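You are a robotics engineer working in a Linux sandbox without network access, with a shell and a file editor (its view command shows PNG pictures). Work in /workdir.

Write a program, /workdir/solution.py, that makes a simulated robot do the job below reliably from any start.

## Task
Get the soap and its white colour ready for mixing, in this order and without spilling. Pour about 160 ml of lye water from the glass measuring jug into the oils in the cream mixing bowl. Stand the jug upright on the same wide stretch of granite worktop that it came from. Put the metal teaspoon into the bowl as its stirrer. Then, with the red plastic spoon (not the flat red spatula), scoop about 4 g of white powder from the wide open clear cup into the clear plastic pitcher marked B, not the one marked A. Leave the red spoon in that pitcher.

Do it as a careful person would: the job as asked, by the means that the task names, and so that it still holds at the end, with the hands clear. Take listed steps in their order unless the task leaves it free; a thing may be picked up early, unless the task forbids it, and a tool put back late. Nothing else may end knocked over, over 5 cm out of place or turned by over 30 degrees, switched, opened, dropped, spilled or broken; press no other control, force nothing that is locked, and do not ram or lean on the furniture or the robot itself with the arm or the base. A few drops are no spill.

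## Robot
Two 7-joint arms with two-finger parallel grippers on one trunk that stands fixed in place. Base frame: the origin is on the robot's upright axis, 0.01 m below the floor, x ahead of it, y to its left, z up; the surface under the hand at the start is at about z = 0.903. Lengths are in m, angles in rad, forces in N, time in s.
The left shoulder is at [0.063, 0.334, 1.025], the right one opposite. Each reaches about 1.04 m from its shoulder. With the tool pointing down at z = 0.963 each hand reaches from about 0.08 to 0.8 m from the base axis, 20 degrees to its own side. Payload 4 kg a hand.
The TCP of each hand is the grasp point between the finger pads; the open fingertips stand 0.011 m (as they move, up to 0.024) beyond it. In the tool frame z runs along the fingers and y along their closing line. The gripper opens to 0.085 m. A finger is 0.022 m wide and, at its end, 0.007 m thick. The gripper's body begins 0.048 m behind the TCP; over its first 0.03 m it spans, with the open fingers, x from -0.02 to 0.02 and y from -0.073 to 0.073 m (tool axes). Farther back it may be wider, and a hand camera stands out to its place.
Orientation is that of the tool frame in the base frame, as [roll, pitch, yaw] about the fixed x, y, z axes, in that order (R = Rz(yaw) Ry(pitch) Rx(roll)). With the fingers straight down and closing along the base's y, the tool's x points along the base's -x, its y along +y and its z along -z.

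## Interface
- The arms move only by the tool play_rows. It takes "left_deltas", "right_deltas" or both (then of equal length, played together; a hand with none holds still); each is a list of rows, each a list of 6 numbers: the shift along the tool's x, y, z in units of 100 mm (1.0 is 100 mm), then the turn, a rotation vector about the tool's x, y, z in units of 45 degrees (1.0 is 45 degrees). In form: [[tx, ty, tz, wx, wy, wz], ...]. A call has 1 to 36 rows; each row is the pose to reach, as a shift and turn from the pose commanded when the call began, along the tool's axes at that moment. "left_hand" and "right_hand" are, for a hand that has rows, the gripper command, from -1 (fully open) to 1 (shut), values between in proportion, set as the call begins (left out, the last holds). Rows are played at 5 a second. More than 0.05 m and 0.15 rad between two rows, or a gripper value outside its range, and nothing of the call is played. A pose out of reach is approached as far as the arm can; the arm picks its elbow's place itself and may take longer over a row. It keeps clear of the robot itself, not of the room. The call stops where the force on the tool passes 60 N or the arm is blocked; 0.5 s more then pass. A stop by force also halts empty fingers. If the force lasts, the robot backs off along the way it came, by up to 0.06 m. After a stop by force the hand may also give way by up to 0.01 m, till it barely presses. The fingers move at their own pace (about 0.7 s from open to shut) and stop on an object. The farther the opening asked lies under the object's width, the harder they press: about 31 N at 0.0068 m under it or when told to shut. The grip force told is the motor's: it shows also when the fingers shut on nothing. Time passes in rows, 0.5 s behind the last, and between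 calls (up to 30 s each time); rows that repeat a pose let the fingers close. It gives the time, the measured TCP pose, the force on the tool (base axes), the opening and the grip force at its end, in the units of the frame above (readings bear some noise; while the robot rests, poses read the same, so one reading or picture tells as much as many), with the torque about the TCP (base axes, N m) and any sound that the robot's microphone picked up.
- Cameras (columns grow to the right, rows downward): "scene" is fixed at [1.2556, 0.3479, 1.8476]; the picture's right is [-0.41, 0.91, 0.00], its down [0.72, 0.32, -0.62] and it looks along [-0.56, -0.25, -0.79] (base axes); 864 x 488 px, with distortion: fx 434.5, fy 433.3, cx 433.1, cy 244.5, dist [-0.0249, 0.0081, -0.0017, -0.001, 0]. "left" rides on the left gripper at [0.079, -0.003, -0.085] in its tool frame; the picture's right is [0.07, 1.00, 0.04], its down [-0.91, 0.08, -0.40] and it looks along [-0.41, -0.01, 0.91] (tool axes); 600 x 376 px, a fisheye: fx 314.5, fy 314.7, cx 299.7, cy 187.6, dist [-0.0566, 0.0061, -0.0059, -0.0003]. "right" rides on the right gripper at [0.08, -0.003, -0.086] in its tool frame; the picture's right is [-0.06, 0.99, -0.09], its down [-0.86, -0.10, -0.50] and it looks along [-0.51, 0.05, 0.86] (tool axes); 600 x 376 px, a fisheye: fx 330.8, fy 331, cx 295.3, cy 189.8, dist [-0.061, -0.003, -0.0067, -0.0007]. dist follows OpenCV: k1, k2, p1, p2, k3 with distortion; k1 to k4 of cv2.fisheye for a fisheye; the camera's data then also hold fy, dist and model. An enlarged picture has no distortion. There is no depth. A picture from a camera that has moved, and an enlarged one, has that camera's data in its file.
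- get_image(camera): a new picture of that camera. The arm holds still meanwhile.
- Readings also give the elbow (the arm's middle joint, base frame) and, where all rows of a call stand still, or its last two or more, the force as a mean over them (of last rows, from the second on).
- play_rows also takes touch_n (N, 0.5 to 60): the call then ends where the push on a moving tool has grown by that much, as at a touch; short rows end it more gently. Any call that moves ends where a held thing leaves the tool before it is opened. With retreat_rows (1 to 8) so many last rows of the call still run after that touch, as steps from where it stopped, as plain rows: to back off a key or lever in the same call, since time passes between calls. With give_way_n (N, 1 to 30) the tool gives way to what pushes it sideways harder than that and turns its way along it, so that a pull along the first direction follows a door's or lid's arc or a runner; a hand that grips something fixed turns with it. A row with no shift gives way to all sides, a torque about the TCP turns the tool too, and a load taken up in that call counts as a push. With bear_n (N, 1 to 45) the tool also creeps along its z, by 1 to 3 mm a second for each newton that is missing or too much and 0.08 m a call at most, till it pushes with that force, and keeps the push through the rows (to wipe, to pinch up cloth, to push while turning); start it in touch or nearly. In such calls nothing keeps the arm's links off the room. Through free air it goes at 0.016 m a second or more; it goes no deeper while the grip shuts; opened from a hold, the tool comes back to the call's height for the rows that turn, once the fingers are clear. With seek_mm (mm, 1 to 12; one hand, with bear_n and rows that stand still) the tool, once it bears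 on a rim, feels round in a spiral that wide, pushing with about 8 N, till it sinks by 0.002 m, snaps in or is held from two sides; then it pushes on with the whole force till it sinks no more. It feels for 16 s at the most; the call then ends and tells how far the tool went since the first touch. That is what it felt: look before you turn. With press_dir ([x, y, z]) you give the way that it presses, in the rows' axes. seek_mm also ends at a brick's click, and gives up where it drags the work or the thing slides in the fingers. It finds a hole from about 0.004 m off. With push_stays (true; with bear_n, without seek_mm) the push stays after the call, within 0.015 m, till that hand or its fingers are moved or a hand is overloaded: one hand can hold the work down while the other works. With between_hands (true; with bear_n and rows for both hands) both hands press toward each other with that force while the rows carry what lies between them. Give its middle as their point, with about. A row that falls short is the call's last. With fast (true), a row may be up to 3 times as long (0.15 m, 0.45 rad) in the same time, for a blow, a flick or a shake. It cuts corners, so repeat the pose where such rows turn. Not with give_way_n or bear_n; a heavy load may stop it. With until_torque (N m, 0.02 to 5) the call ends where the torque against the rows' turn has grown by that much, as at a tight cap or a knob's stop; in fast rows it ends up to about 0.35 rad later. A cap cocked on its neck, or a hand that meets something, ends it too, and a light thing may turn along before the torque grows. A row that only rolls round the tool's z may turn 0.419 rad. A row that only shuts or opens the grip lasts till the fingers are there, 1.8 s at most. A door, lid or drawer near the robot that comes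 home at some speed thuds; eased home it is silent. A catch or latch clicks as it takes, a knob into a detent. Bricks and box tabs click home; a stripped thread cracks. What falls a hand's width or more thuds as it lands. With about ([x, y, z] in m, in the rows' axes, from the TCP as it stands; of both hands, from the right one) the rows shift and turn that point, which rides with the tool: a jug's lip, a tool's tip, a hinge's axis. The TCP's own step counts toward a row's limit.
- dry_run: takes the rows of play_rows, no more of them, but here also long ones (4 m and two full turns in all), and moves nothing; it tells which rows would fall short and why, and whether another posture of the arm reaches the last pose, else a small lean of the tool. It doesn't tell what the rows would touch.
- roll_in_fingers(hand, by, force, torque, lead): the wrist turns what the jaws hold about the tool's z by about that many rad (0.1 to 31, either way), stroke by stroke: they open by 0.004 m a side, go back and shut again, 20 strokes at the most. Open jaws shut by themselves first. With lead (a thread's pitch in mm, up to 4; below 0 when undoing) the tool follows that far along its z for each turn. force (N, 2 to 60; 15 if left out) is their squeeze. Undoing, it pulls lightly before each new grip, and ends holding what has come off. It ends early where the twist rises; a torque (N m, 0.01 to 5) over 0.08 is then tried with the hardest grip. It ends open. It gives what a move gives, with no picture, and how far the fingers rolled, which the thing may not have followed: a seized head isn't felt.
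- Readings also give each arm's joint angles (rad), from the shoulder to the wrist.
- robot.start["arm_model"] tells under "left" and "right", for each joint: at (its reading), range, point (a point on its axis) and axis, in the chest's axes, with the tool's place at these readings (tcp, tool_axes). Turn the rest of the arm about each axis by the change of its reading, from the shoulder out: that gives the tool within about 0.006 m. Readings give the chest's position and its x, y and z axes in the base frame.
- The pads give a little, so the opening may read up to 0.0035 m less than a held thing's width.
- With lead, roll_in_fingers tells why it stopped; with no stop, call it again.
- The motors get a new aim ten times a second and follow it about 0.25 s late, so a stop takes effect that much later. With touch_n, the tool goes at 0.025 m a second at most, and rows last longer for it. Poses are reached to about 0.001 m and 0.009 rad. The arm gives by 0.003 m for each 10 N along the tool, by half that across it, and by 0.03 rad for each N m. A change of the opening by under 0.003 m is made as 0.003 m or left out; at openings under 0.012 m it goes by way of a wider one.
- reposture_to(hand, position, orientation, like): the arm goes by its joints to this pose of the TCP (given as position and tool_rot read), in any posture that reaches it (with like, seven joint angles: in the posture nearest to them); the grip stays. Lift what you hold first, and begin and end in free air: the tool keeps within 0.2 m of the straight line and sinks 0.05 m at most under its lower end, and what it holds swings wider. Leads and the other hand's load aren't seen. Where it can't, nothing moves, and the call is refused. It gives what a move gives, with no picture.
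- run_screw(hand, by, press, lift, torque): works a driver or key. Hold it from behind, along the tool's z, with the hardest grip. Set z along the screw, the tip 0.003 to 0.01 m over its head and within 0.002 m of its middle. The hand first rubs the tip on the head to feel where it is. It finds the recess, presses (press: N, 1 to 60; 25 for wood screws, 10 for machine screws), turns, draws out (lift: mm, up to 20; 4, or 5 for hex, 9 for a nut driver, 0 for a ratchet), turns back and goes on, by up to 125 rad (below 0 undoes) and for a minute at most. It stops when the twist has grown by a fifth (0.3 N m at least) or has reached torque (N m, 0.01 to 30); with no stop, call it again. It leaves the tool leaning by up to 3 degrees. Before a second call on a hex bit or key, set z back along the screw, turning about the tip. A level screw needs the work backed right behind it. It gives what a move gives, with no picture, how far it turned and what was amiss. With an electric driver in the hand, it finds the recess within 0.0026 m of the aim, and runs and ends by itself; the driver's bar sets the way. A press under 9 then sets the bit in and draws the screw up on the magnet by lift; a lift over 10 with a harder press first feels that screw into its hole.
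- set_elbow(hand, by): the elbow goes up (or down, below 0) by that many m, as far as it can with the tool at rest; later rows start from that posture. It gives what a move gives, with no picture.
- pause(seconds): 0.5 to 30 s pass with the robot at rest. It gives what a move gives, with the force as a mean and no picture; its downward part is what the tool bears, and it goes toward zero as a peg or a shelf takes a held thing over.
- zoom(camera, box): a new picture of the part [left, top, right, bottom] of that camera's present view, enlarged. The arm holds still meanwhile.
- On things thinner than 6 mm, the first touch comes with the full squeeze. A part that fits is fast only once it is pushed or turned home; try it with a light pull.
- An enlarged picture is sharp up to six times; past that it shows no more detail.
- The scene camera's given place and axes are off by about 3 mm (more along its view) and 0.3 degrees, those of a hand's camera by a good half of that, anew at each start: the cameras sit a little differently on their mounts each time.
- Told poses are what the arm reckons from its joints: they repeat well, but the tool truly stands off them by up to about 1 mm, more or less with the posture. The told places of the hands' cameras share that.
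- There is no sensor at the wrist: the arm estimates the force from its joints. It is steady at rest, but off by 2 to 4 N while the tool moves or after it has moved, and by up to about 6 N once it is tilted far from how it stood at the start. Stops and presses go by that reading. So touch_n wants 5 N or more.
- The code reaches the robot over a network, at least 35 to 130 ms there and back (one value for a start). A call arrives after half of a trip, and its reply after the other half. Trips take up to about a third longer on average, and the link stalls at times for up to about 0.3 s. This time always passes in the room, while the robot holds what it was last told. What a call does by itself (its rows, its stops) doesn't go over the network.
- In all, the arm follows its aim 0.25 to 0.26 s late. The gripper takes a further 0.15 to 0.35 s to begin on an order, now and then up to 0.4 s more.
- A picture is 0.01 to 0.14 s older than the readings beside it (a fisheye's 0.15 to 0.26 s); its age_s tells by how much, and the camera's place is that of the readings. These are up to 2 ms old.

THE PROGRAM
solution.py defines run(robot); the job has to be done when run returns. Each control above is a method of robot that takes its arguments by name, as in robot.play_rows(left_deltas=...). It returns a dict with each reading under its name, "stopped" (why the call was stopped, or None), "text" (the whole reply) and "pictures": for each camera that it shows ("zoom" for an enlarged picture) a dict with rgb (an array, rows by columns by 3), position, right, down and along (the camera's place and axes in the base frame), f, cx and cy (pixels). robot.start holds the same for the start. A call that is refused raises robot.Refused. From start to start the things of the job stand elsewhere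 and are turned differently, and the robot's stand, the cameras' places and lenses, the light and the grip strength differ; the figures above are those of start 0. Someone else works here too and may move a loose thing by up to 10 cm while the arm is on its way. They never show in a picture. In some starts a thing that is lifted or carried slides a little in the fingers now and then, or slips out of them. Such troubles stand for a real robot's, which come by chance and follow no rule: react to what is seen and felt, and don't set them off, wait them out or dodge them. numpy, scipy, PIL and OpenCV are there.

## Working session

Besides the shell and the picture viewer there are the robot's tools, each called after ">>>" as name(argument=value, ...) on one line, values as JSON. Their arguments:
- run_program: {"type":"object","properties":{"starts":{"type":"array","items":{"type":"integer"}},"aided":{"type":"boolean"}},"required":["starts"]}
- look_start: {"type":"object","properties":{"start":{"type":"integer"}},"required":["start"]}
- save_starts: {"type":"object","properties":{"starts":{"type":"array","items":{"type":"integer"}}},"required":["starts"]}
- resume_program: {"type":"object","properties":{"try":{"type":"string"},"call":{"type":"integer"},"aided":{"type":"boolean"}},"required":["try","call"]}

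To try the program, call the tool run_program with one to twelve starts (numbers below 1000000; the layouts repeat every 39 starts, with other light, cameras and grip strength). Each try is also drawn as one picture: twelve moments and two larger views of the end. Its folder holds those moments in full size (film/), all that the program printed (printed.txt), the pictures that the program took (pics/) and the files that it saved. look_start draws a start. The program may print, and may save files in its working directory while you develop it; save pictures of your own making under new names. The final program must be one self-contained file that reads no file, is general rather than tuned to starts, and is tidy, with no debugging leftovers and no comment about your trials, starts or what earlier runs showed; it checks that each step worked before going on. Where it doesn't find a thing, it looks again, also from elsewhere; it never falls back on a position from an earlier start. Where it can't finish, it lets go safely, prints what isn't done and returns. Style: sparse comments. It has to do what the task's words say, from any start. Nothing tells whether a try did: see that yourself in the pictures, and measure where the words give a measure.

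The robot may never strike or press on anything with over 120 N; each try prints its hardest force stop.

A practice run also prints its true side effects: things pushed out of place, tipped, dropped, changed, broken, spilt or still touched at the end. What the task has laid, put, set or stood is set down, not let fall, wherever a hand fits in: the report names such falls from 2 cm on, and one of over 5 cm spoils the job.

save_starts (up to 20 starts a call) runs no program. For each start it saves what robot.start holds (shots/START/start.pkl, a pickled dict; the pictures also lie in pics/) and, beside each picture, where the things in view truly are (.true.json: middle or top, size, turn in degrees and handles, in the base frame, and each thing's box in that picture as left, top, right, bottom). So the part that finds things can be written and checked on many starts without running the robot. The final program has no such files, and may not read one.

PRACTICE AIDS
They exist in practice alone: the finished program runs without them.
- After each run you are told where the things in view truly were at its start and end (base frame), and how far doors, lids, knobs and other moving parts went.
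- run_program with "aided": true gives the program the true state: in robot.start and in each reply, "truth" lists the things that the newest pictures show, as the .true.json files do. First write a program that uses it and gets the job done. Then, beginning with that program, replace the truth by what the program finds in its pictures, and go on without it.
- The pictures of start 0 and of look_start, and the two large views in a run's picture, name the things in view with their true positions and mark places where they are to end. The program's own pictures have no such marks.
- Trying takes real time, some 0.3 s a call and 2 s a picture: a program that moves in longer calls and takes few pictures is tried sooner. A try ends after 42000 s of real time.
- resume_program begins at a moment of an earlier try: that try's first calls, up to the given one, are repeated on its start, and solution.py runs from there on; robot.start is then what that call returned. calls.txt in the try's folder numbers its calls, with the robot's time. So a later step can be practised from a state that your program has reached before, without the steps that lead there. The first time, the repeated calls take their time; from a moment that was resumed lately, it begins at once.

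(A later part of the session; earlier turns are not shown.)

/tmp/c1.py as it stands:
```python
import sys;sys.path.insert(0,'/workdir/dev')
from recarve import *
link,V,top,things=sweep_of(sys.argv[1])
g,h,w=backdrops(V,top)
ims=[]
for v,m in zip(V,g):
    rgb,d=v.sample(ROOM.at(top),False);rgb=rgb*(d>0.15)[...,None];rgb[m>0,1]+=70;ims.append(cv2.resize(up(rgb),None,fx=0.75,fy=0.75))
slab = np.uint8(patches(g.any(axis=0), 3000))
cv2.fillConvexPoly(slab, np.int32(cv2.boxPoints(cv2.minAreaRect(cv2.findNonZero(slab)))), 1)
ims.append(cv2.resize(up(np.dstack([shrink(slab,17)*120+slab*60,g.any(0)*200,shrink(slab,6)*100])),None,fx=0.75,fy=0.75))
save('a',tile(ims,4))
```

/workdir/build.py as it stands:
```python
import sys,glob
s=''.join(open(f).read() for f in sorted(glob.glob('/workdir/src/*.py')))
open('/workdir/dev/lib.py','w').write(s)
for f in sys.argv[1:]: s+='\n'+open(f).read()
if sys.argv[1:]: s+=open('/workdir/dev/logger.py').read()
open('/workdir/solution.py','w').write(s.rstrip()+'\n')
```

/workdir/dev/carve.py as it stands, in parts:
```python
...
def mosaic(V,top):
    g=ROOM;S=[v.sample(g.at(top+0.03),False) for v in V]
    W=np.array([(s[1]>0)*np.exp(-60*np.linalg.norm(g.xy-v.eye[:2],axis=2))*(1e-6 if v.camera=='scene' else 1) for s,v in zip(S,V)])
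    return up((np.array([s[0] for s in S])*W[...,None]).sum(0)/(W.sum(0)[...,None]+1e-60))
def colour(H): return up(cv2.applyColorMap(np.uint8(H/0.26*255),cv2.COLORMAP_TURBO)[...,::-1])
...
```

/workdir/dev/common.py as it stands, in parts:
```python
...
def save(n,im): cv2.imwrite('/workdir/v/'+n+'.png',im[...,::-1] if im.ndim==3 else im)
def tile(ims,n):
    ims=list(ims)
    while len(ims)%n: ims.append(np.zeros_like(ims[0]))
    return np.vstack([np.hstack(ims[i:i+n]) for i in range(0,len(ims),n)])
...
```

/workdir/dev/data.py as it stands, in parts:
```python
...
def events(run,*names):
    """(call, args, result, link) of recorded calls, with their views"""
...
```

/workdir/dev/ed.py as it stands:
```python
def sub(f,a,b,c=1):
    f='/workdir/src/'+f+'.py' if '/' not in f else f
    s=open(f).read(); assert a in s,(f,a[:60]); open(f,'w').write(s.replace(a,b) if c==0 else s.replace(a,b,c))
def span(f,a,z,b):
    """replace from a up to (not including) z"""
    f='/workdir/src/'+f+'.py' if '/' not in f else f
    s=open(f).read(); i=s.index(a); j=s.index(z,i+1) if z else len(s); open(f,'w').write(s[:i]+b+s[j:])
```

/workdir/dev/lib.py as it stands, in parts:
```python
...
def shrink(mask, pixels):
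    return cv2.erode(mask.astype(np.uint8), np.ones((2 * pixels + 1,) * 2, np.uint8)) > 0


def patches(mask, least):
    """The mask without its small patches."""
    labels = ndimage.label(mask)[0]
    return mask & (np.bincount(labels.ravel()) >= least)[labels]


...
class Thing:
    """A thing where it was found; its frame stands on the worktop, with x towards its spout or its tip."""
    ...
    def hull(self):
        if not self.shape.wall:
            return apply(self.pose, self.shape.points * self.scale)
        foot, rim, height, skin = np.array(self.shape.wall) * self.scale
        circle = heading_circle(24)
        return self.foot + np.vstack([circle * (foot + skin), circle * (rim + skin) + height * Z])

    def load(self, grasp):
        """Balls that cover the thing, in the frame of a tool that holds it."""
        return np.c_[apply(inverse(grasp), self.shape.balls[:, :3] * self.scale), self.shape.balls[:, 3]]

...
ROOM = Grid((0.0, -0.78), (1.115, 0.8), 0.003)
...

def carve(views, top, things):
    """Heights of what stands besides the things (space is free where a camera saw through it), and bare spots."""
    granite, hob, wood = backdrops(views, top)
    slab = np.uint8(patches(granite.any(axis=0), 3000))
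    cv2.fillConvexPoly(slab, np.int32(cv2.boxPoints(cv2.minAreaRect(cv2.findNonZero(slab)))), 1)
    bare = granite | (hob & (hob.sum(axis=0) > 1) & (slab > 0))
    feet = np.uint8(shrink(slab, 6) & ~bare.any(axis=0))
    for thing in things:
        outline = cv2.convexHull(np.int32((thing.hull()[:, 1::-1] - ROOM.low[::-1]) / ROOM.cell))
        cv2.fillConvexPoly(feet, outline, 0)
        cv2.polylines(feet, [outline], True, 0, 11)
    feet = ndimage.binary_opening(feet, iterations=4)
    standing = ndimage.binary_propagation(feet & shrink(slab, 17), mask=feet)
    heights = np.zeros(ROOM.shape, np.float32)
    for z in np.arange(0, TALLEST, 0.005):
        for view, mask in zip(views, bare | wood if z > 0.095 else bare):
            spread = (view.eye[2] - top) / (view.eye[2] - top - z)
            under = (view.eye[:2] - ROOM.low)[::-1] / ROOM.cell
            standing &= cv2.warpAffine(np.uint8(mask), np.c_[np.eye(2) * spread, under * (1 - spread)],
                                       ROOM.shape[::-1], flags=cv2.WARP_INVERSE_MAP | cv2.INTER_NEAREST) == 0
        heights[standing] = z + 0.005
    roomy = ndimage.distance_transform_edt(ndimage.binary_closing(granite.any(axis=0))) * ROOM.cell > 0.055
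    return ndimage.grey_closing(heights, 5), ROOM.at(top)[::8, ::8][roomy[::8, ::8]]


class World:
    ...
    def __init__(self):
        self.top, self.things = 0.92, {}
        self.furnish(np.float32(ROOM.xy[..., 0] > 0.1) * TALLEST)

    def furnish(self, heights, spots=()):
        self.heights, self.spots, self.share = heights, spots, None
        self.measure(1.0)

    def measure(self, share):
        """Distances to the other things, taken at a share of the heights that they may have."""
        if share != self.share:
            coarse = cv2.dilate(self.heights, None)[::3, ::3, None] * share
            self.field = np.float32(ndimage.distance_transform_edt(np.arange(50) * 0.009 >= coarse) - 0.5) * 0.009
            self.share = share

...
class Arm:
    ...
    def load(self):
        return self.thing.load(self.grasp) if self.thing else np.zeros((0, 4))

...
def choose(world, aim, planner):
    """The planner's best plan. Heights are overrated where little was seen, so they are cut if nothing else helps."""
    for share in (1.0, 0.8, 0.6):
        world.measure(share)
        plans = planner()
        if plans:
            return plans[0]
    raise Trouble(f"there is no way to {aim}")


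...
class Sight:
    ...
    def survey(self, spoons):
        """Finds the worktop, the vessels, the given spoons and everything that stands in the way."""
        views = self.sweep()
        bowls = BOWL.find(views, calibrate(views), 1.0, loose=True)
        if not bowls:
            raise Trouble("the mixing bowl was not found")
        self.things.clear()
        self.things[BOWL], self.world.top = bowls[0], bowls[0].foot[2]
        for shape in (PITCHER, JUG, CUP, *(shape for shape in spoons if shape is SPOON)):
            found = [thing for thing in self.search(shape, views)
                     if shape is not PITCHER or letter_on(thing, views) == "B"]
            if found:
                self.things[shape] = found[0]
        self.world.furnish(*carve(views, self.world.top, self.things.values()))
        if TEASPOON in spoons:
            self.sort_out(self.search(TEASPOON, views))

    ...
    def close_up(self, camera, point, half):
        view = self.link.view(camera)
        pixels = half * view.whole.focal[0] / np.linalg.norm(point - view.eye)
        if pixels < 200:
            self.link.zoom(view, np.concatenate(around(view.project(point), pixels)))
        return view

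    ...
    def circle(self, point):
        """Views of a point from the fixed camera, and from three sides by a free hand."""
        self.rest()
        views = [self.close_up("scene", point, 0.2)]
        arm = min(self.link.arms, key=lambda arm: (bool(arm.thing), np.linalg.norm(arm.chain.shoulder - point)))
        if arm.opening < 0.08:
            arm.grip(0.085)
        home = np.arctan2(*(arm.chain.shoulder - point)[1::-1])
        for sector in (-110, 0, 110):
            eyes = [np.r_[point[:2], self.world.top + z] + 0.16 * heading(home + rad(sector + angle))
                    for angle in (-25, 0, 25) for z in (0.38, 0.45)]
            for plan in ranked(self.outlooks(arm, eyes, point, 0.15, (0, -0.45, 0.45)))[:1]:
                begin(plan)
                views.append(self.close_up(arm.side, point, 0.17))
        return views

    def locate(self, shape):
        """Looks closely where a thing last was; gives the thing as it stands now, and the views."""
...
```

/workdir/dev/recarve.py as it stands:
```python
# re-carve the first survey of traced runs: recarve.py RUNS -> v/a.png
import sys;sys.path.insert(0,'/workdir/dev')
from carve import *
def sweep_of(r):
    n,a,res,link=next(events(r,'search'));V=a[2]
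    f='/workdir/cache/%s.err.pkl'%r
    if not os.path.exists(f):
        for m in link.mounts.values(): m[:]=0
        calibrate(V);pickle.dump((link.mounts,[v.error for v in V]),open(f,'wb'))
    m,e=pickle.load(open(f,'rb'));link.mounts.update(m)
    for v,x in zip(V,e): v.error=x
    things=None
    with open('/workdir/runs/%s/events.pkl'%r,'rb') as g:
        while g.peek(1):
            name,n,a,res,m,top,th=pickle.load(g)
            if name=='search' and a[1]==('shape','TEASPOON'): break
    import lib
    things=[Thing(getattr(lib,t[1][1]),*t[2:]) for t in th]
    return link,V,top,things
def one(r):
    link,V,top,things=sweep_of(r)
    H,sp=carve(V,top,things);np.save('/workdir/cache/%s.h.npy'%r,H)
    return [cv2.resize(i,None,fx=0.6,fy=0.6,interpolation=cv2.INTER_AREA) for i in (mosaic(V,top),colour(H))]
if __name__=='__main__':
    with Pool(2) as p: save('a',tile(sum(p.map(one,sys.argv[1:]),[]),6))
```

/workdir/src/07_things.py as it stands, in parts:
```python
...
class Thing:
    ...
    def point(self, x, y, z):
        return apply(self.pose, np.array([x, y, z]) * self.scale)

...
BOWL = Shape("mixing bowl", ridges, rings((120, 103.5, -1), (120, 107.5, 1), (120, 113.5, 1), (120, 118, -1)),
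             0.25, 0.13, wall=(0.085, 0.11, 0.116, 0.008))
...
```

View /workdir/v/a.png

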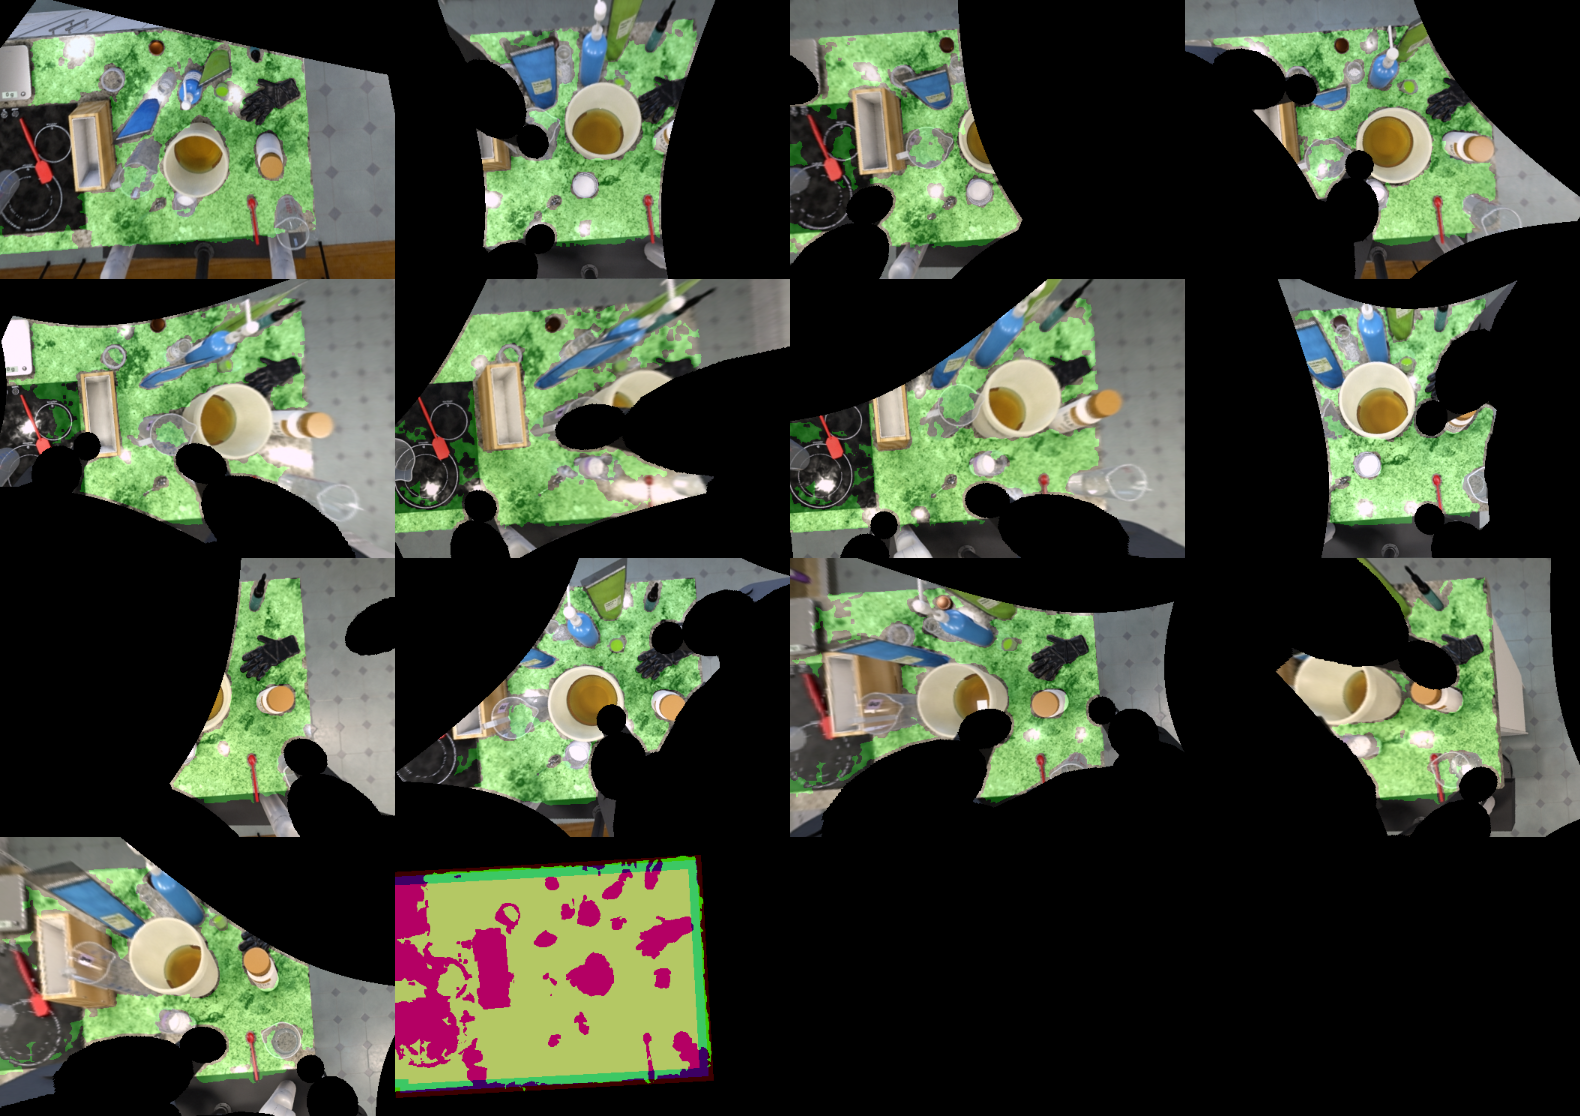

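```bash
cd /workdir && cat > /tmp/c2.py <<'E'
import sys;sys.path.insert(0,'/workdir/dev')
from recarve import *
import lib
ims=[]
for d in sorted(glob.glob('/workdir/runs/041_*'))+sorted(glob.glob('/workdir/runs/034_*')):
    r=os.path.basename(d)
    f=sorted(glob.glob(f'{d}/heights*.npy'),key=lambda f:int(f.split('heights')[1][:-4]))[0]
    H=np.float32(np.load(f))/200
    with open(d+'/events.pkl','rb') as g:
        while g.peek(1):
            name,n,a,res,m,top,th=pickle.load(g)
            if name=='lye_in': break
    im=np.ascontiguousarray(cv2.applyColorMap(np.uint8(H/0.26*255),cv2.COLORMAP_TURBO)[...,::-1])
    for t in th:
        t=Thing(getattr(lib,t[1][1]),*t[2:])
        cv2.polylines(im,[cv2.convexHull(np.int32((t.hull()[:, 1::-1] - ROOM.low[::-1]) / ROOM.cell))],True,(255,255,255),1)
    im=cv2.resize(up(im),None,fx=0.6,fy=0.6,interpolation=cv2.INTER_AREA);cv2.putText(im,r[9:],(5,215),0,0.5,(255,255,255));ims.append(im)
save('a',tile(ims,5))
E
export OPENBLAS_NUM_THREADS=1; python3 /tmp/c2.py; grep -n "def load" -A8 src/07_things.py; grep -n "^JUG" -A8 src/07_things.py; grep -n "class Trouble" -A10 src/00_base.py
```

```text
180:    def load(self, grasp):
181-        """Balls that cover the thing, in the frame of a tool that holds it."""
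182-        return np.c_[apply(inverse(grasp), self.shape.balls[:, :3] * self.scale), self.shape.balls[:, 3]]
183-
184-    def gap(self, points):
185-        """How far the points are from the wall, the handle and the spout."""
186-        foot, rim, height, skin = np.array(self.shape.wall) * self.scale
187-        x, y, z = np.moveaxis(apply(inverse(self.pose), points), -1, 0)
188-        out = np.hypot(x, y) - foot
242:JUG = Shape("glass jug", ridges, rings((103.5, 56.9, 1), spout=(10.8, 17.3)), 0.6, 0.35,
243-            wall=(0.043, 0.057, 0.102, 0.003),
244-            knobs=[(0.06, 0.096, 0.011), (-0.075, 0.092, 0.012)] + [(-0.1, z, 0.013) for z in (0.04, 0.06, 0.082)],
245-            balls=[(0, 0, 0.08, 0.062), (-0.09, 0, 0.07, 0.03)]
246-            + [(x, y, 0.03, 0.02) for x, y, _ in heading_circle(5) * 0.03])
247-PITCHER = Shape("pitcher B", ridges, rings((137.2, 60, 1), spout=(17.4, 13)), 0.6, 0.35,
248-                wall=(0.046, 0.06, 0.137, 0.002),
249-                knobs=[(0.068, 0.128, 0.011), (-0.075, 0.125, 0.012)]
250-                + [(-0.094, z, 0.014) for z in (0.07, 0.095, 0.12)])
15:class Trouble(Exception):
16-    """A step that did not work."""
17-
18-
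19-class Lost(Trouble):
20-    """A thing that has to be searched for."""
21-
22-
23-# ---------------------------------------------------------------- geometry
24-
25-def unit(v):
```

View /workdir/v/a.png

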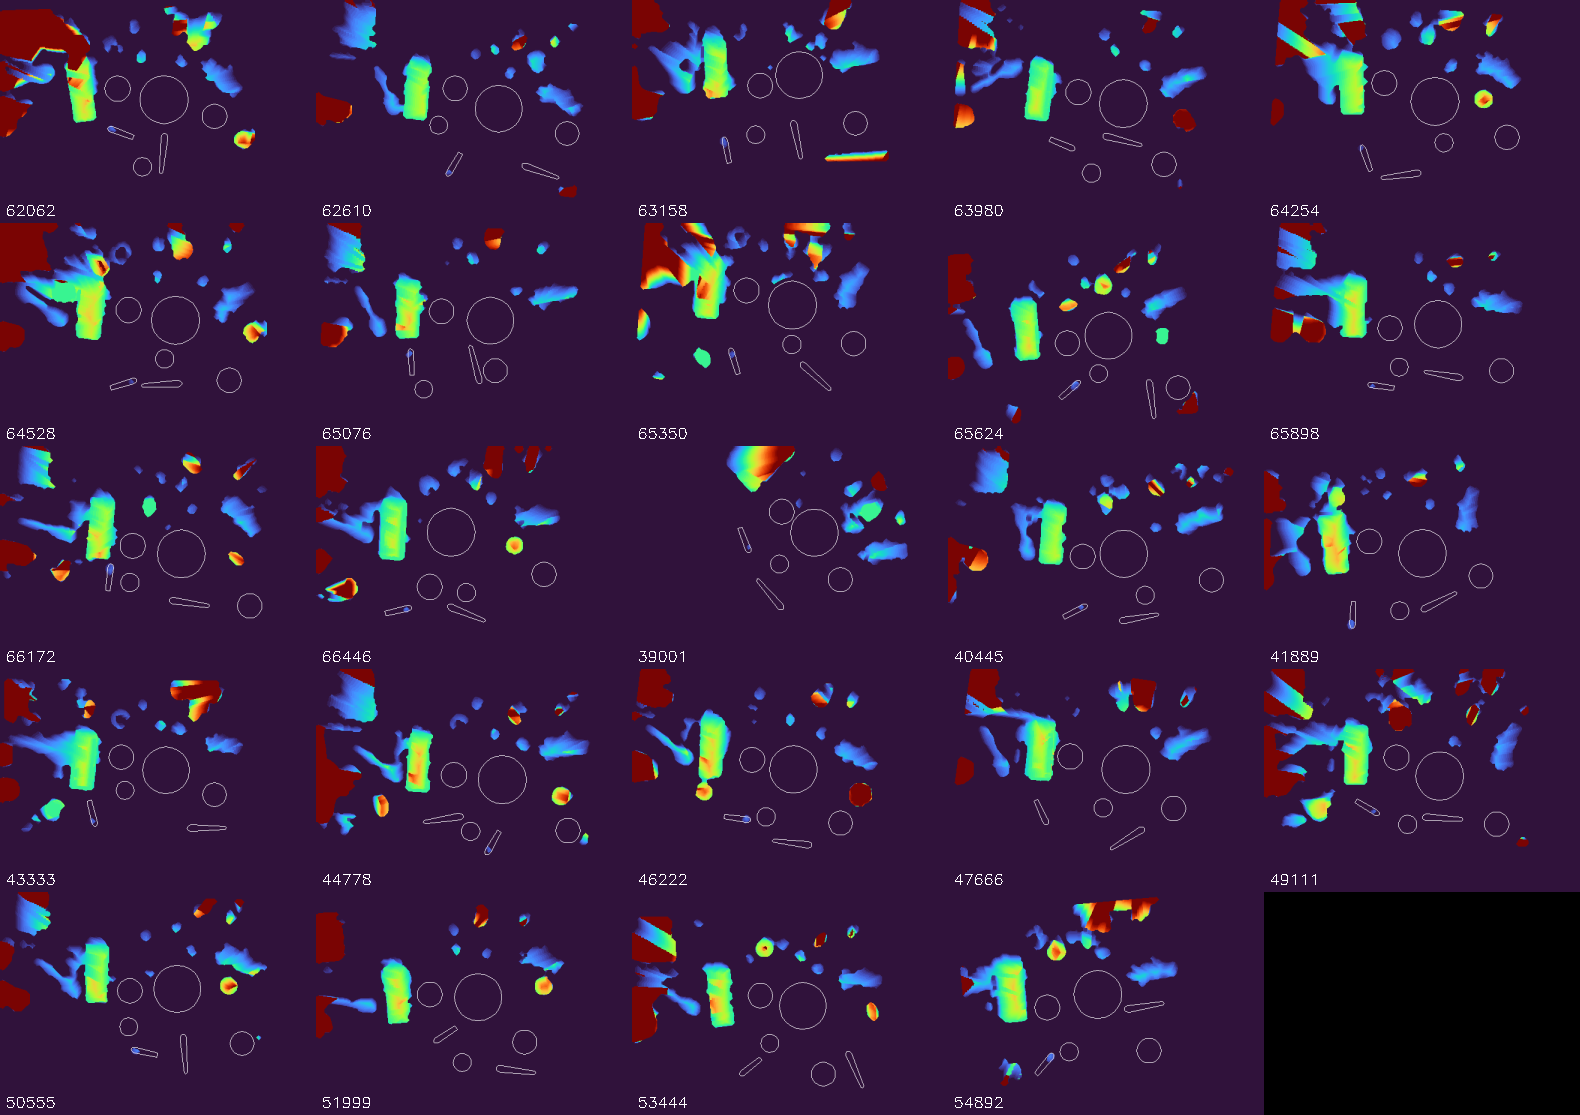

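```bash
cd /workdir && export OPENBLAS_NUM_THREADS=1; python3 /tmp/c1.py 041_start63158; grep -n "def hull" -B2 -A10 src/07_things.py; grep -n "def patches" -A8 src/*.py;  grep -n "def shrink" -A5 src/*.py
```

```text
171-        return near and unturned > max(shape.faint, 0.8 * seen.score)
172-
173:    def hull(self):
174-        if not self.shape.wall:
175-            return apply(self.pose, self.shape.points * self.scale)
176-        foot, rim, height, skin = np.array(self.shape.wall) * self.scale
177-        circle = heading_circle(24)
178-        return self.foot + np.vstack([circle * (foot + skin), circle * (rim + skin) + height * Z])
179-
180-    def load(self, grasp):
181-        """Balls that cover the thing, in the frame of a tool that holds it."""
182-        return np.c_[apply(inverse(grasp), self.shape.balls[:, :3] * self.scale), self.shape.balls[:, 3]]
183-
src/05_view.py:17:def patches(mask, least):
src/05_view.py-18-    """The mask without its small patches."""
src/05_view.py-19-    labels = ndimage.label(mask)[0]
src/05_view.py-20-    return mask & (np.bincount(labels.ravel()) >= least)[labels]
src/05_view.py-21-
src/05_view.py-22-
src/05_view.py-23-def within(pixels, low, high):
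src/05_view.py-24-    return cv2.inRange(pixels, tuple(map(float, low)), tuple(map(float, high)))
src/05_view.py-25-
src/05_view.py:13:def shrink(mask, pixels):
src/05_view.py-14-    return cv2.erode(mask.astype(np.uint8), np.ones((2 * pixels + 1,) * 2, np.uint8)) > 0
src/05_view.py-15-
src/05_view.py-16-
src/05_view.py-17-def patches(mask, least):
src/05_view.py-18-    """The mask without its small patches."""
```

View /workdir/v/a.png

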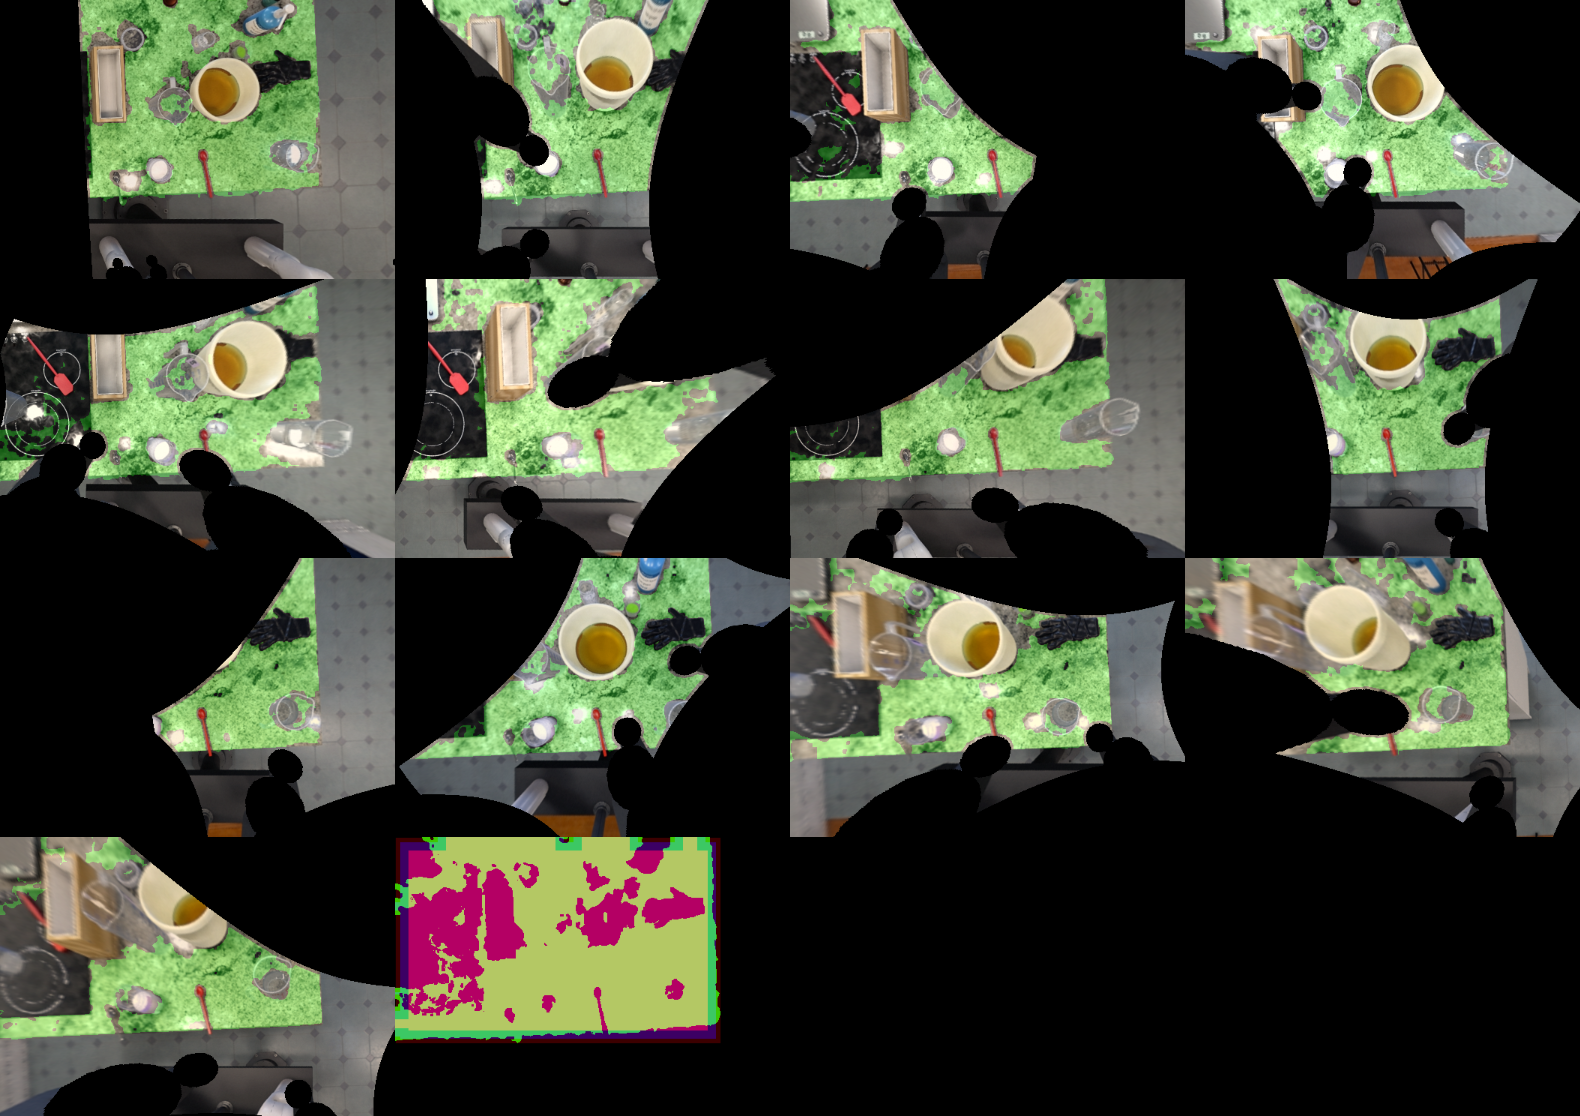

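```bash
cd /workdir && (dmesg 2>/dev/null | tail -5); uptime; sed -n 1,140p src/05_view.py | sed -n '/class Picture/,$p'
```

```text
 19:51:50 up 17:16,  0 users,  load average: 0.07, 0.05, 0.08
class Picture:
    """A picture with its lens."""

    def __init__(self, data):
        self.rgb = np.ascontiguousarray(data["rgb"])
        self.size = np.array(self.rgb.shape[1::-1])
        axes = np.array([data["right"], data["down"], data["along"]], float).T
        self.pose = frame(Rotation.from_matrix(axes).as_matrix(), data["position"])
        self.focal = np.float32([data["f"], data.get("fy") or data["f"]])
        self.middle = np.float32([data["cx"], data["cy"]])
        self.dist = None if data.get("dist") is None else [float(k) for k in data["dist"]]
        self.fisheye = data.get("model") == "fisheye"

    def project(self, rays):
        x, y, z = np.moveaxis(np.float32(rays) @ np.float32(self.pose[:3, :3]), -1, 0)
        k = self.dist
        if self.fisheye:
            r = np.sqrt(x * x + y * y) + 1e-9
            angle = np.minimum(np.arctan2(r, z), 1.3)
            s = angle * angle
            scale = np.where(angle > 1.1, 10, angle * (1 + s * (k[0] + s * (k[1] + s * (k[2] + s * k[3]))))) / r
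            x, y = x * scale, y * scale
        else:
            x, y = x / np.maximum(z, 1e-4), y / np.maximum(z, 1e-4)
            if k is not None:
                s = np.minimum(x * x + y * y, 2.5)
                scale = 1 + s * (k[0] + s * (k[1] + s * k[4]))
                x, y = (x * scale + 2 * k[2] * x * y + k[3] * (s + 2 * x * x),
                        y * scale + k[2] * (s + 2 * y * y) + 2 * k[3] * x * y)
        return np.stack([x, y], axis=-1) * self.focal + self.middle

    def colours(self, pixels):
        return np.float32(cv2.remap(self.rgb, pixels, None, cv2.INTER_LINEAR, borderMode=cv2.BORDER_REPLICATE))


class View:
    """What a camera saw from one place: a whole picture and enlarged parts of it."""

    def __init__(self, camera, data, mounts):
        self.camera, self.mounts = camera, mounts
        self.whole = Picture(data)
        self.parts = []
        self.error = np.zeros(6)
        self.clear = np.ones(self.whole.rgb.shape[:2], np.uint8)
        colours = self.whole.rgb[::4, ::4] + np.float32(5)
        self.balance = np.float32([1.04, 1, 0.95]) / np.median(colours / grey(colours)[..., None], axis=(0, 1))

    @property
    def pose(self):
        error = self.mounts[self.camera] + self.error
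        return self.whole.pose @ shift(error[:3]) @ turn(error[3:])

    @property
    def eye(self):
        return self.pose[:3, 3]

    def rays(self, points):
        pose = self.pose
        return np.float32(points - pose[:3, 3]) @ np.float32(pose[:3, :3] @ self.whole.pose[:3, :3].T)

    def project(self, points):
        return self.whole.project(self.rays(points))

    def add(self, part):
        """Takes in an enlarged part, matched to the exposure of the whole."""
        fine = np.float32(np.dstack(np.meshgrid(*np.linspace(0, part.size - 1, 40).T)))
        rays = np.dstack([(fine - part.middle) / part.focal, np.ones((40, 40))]) @ part.pose[:3, :3].T
        pixels = self.whole.project(rays)
        gain = np.median((self.whole.colours(pixels) + 1) / (part.colours(fine) + 1), axis=(0, 1))
        self.parts.append(((pixels.min(axis=(0, 1)), pixels.max(axis=(0, 1))), gain, part))

    def hide(self, centres, radii):
        """Marks what balls of the robot cover."""
        circle = heading_circle(16)[:, :2]
        for ray, radius in zip(centres - self.eye, radii):
            length = np.linalg.norm(ray)
            if length > radius + 0.005 and ray @ self.whole.pose[:3, 2] > 0.25 * length:
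                across = np.linalg.svd(ray[None])[2][1:] * radius / np.sqrt(1 - (radius / length) ** 2)
                outline = self.whole.project(ray + circle @ across).clip(-2000, 2000)
                cv2.fillPoly(self.clear, [np.int32(outline)], 0)

    def without(self, things):
        """This view with what the things cover left out."""
        view = copy.copy(self)
        view.clear = self.clear.copy()
        for thing in things:
            outline = np.int32(self.project(thing.hull()).clip(-2000, 2000))
            cv2.fillConvexPoly(view.clear, cv2.convexHull(outline), 0)
        return view

    def sample(self, points, sharp=True):
        """Colours at a grid of points, and their detail in pixels a mm (zero where they weren't seen)."""
        rays = self.rays(points)
        pixels = self.whole.project(rays)
        seen = cv2.remap(self.clear, pixels, None, cv2.INTER_NEAREST) > 0
        rgb, focal = self.whole.colours(pixels), np.full(seen.shape, self.whole.focal[0])
        for box, gain, part in self.parts if sharp else ():
            left, top, width, height = cv2.boundingRect(within(pixels, *box))
            if width:
                window = np.s_[top:top + height, left:left + width]
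                fine = part.project(rays[window])
                inside = within(fine, (0, 0), part.size - 1) > 0
                np.copyto(rgb[window], part.colours(fine) * gain, where=inside[..., None])
```

```bash
cd /workdir && cp -r src src_041 && PYTHONPATH=dev:$PYTHONPATH python3 - <<'E'
from ed import *
sub('08_world','''    slab = np.uint8(patches(granite.any(axis=0), 3000))
    cv2.fillConvexPoly(slab, np.int32(cv2.boxPoints(cv2.minAreaRect(cv2.findNonZero(slab)))), 1)
    bare = granite | (hob & (hob.sum(axis=0) > 1) & (slab > 0))
    feet = np.uint8(shrink(slab, 6) & ~bare.any(axis=0))
    for thing in things:
        outline = cv2.convexHull(np.int32((thing.hull()[:, 1::-1] - ROOM.low[::-1]) / ROOM.cell))
        cv2.fillConvexPoly(feet, outline, 0)
        cv2.polylines(feet, [outline], True, 0, 11)
''','''    cells = cv2.findNonZero(np.uint8(patches(granite.any(axis=0), 3000)))
    slab = spanned(cv2.boxPoints(cv2.minAreaRect(cells)), 0) & spanned(cells, 7)
    bare = granite | (hob & (hob.sum(axis=0) > 1) & slab)
    feet = shrink(slab, 6) & ~bare.any(axis=0)
    for thing in things:
        points = np.array([*thing.hull(), *(thing.point(x, 0, z) for x, z, _ in thing.shape.knobs)])
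        feet &= ~spanned((points[:, 1::-1] - ROOM.low[::-1]) / ROOM.cell, 5)
''')
sub('08_world','''def carve(views, top, things):''','''def spanned(cells, margin):
    """The mask of the cells' convex hull, with a margin."""
    outline = cv2.convexHull(np.int32(cells))
    mask = cv2.fillConvexPoly(np.zeros(ROOM.shape, np.uint8), outline, 1)
    return cv2.polylines(mask, [outline], True, 1, 2 * margin + 1) > 0


def carve(views, top, things):''')
E
grep -n "knobs" src/07_things.py | head -3; grep -n "def point" -A3 src/07_things.py; python3 build.py exp/trace.py
cat > /tmp/c3.py <<'E'
import sys;sys.path.insert(0,'/workdir/dev')
from recarve import *
def two(r):
    link,V,top,things=sweep_of(r)
    H,sp=carve(V,top,things);np.save('/workdir/cache/%s.h.npy'%r,H)
    C=[]
    for n,a,res,l in events(r,'search'):
        if len(a[2])<=4:
            C+=a[2]
            if a[1] is BOWL: break
    t=time.time();H2=np.minimum(H,carve(V+C[-8:],top,things)[0]);np.save('/workdir/cache/%s.h2.npy'%r,H2);print(r,len(C),'%.1f s'%(time.time()-t),flush=True)
    o=[cv2.resize(i,None,fx=0.5,fy=0.5,interpolation=cv2.INTER_AREA) for i in (mosaic(V,top),colour(H),colour(H2))]
    cv2.putText(o[1],r[9:],(5,180),0,0.5,(255,255,255));return o
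if __name__=='__main__':
    with Pool(2) as p: save('a',tile(sum(p.map(two,sys.argv[1:]),[]),6))
E
export OPENBLAS_NUM_THREADS=1; python3 /tmp/c3.py 041_start{62062,62610,63158,63980,64528,65624,66172,66446} 034_start{44778,49111,50555,46222}
```

```text
57:    height, half thickness) and knobs (x, z, radius); what is carried has balls that cover it.
60:    def __init__(self, name, feature, parts, least, faint=0.0, wall=None, knobs=(), balls=(), sought=None):
61:        self.name, self.least, self.faint, self.wall, self.knobs = name, least, faint, wall, knobs
161:    def point(self, x, y, z):
162-        return apply(self.pose, np.array([x, y, z]) * self.scale)
163-
164-    def seen_in(self, views):
041_start63158 12 2.6 s
041_start62062 12 2.6 s
041_start63980 12 2.6 s
041_start62610 12 2.6 s
041_start64528 12 2.9 s
041_start66172 12 2.9 s
041_start65624 12 2.8 s
041_start66446 12 3.0 s
034_start44778 12 2.9 s
034_start50555 12 2.9 s
034_start49111 12 3.0 s
034_start46222 12 2.9 s
```

View /workdir/v/a.png

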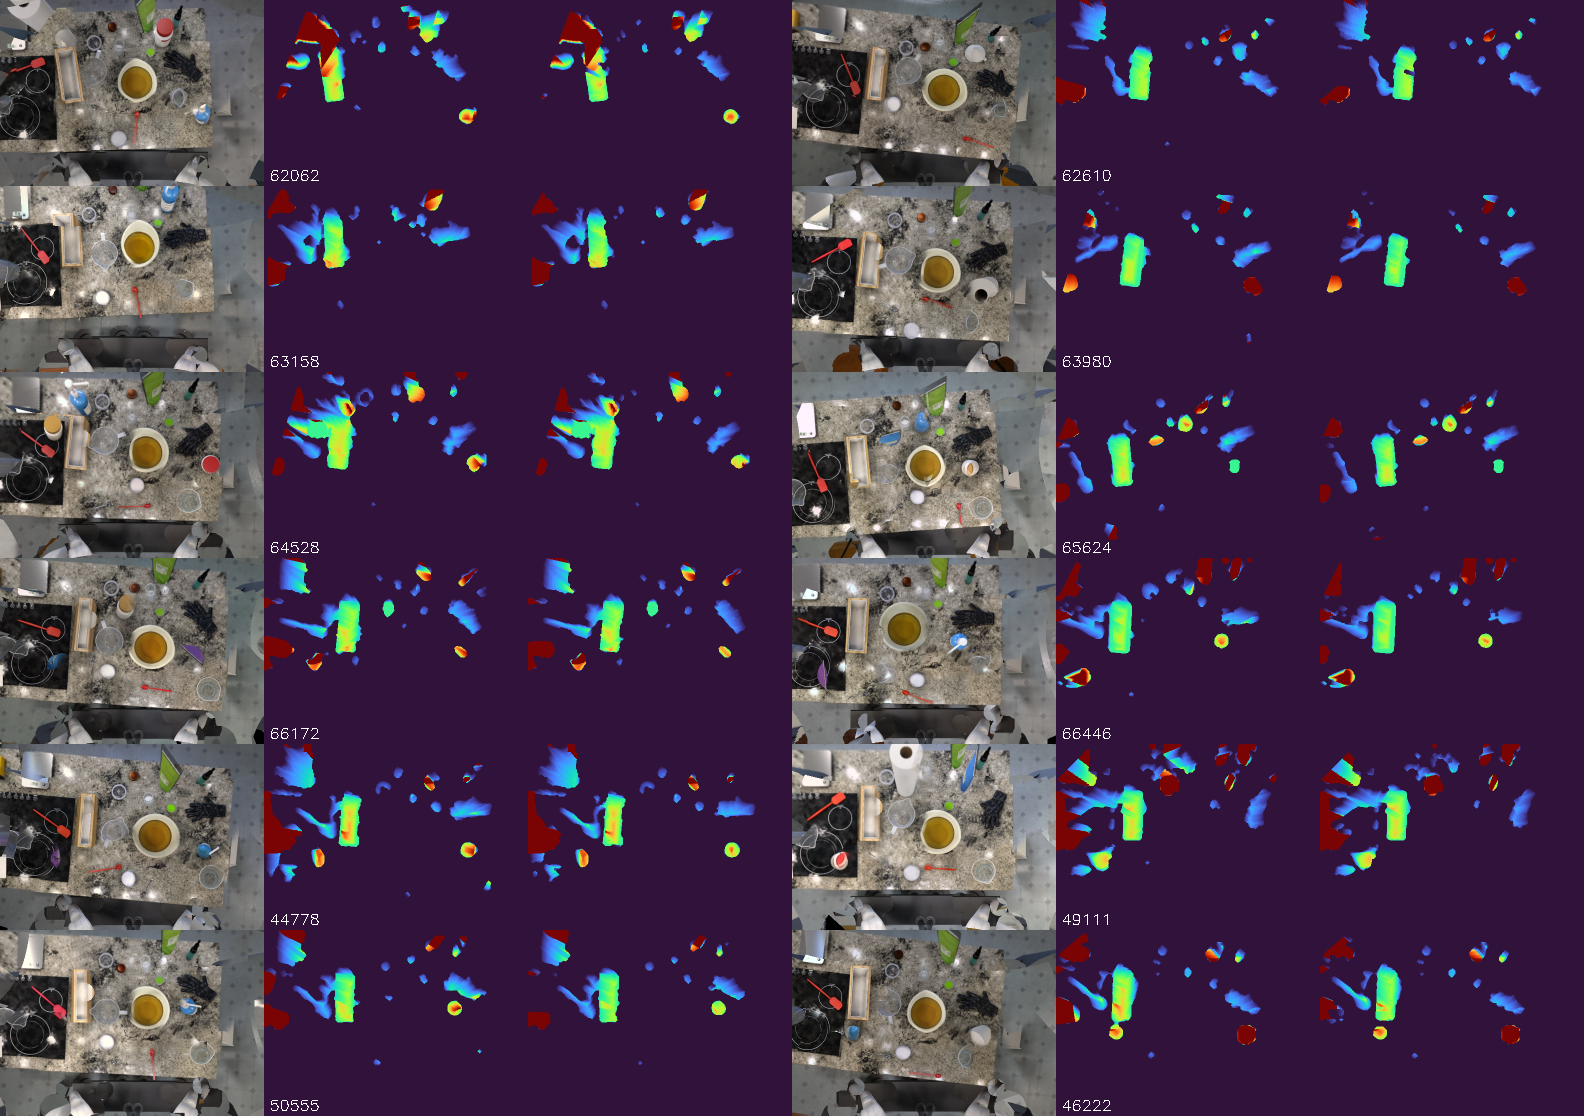

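```bash
cd /workdir && PYTHONPATH=dev:$PYTHONPATH python3 - <<'E'
from ed import *
sub('08_world','''    cells = cv2.findNonZero(np.uint8(patches(granite.any(axis=0), 3000)))
    slab = spanned(cv2.boxPoints(cv2.minAreaRect(cells)), 0) & spanned(cells, 7)
    bare = granite | (hob & (hob.sum(axis=0) > 1) & slab)
''','''    slab = spanned(cv2.boxPoints(cv2.minAreaRect(cv2.findNonZero(np.uint8(patches(granite.any(axis=0), 3000))))), 0)
    bare = granite | (hob & (hob.sum(axis=0) > 1) & slab)
    slab &= spanned(cv2.findNonZero(np.uint8(bare.any(axis=0) & slab)), 7)
''')
sub('08_world','''        self.top, self.things = 0.92, {}
''','''        self.top, self.things = 0.92, {}
        self.wide_views, self.close_views = [], []
''')
sub('08_world','''    def measure(self, share):''','''    def pare(self):
        """Takes away from the other things what the latest close views have seen through."""
        if self.close_views:
            heights, _ = carve(self.wide_views + self.close_views, self.top, self.things.values())
            self.furnish(np.minimum(heights, self.heights), self.spots)
            self.close_views = []

    def measure(self, share):''')
sub('10_arm','''    for share in (1.0, 0.8, 0.6):
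        world.measure(share)
        plans = planner()
        if plans:
            return plans[0]
''','''    for share in (1.0, 1.0, 0.8, 0.6):
        world.measure(share)
        plans = planner()
        if plans:
            return plans[0]
        world.pare()
''')
sub('11_sight','''        self.world.furnish(*carve(views, self.world.top, self.things.values()))
''','''        self.world.furnish(*carve(views, self.world.top, self.things.values()))
        self.world.wide_views, self.world.close_views = views, []
''')
sub('11_sight','''                views.append(self.close_up(arm.side, point, 0.17))
        return views
''','''                views.append(self.close_up(arm.side, point, 0.17))
        self.world.close_views = self.world.close_views[-8:] + views
        return views
''')
E
python3 build.py exp/trace.py; export OPENBLAS_NUM_THREADS=1; python3 /tmp/c3.py 041_start{62062,62610,63158,63980,64528,65624,64254,65076,65350,65898} 034_start{39001,54892}
```

```text
041_start63158 12 2.9 s
041_start62062 12 2.9 s
041_start62610 12 2.9 s
041_start63980 12 2.9 s
041_start64528 12 3.0 s
041_start64254 12 3.0 s
041_start65624 12 2.9 s
041_start65076 12 3.0 s
041_start65350 12 2.9 s
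034_start39001 12 3.0 s
041_start65898 12 3.0 s
034_start54892 12 3.0 s
```

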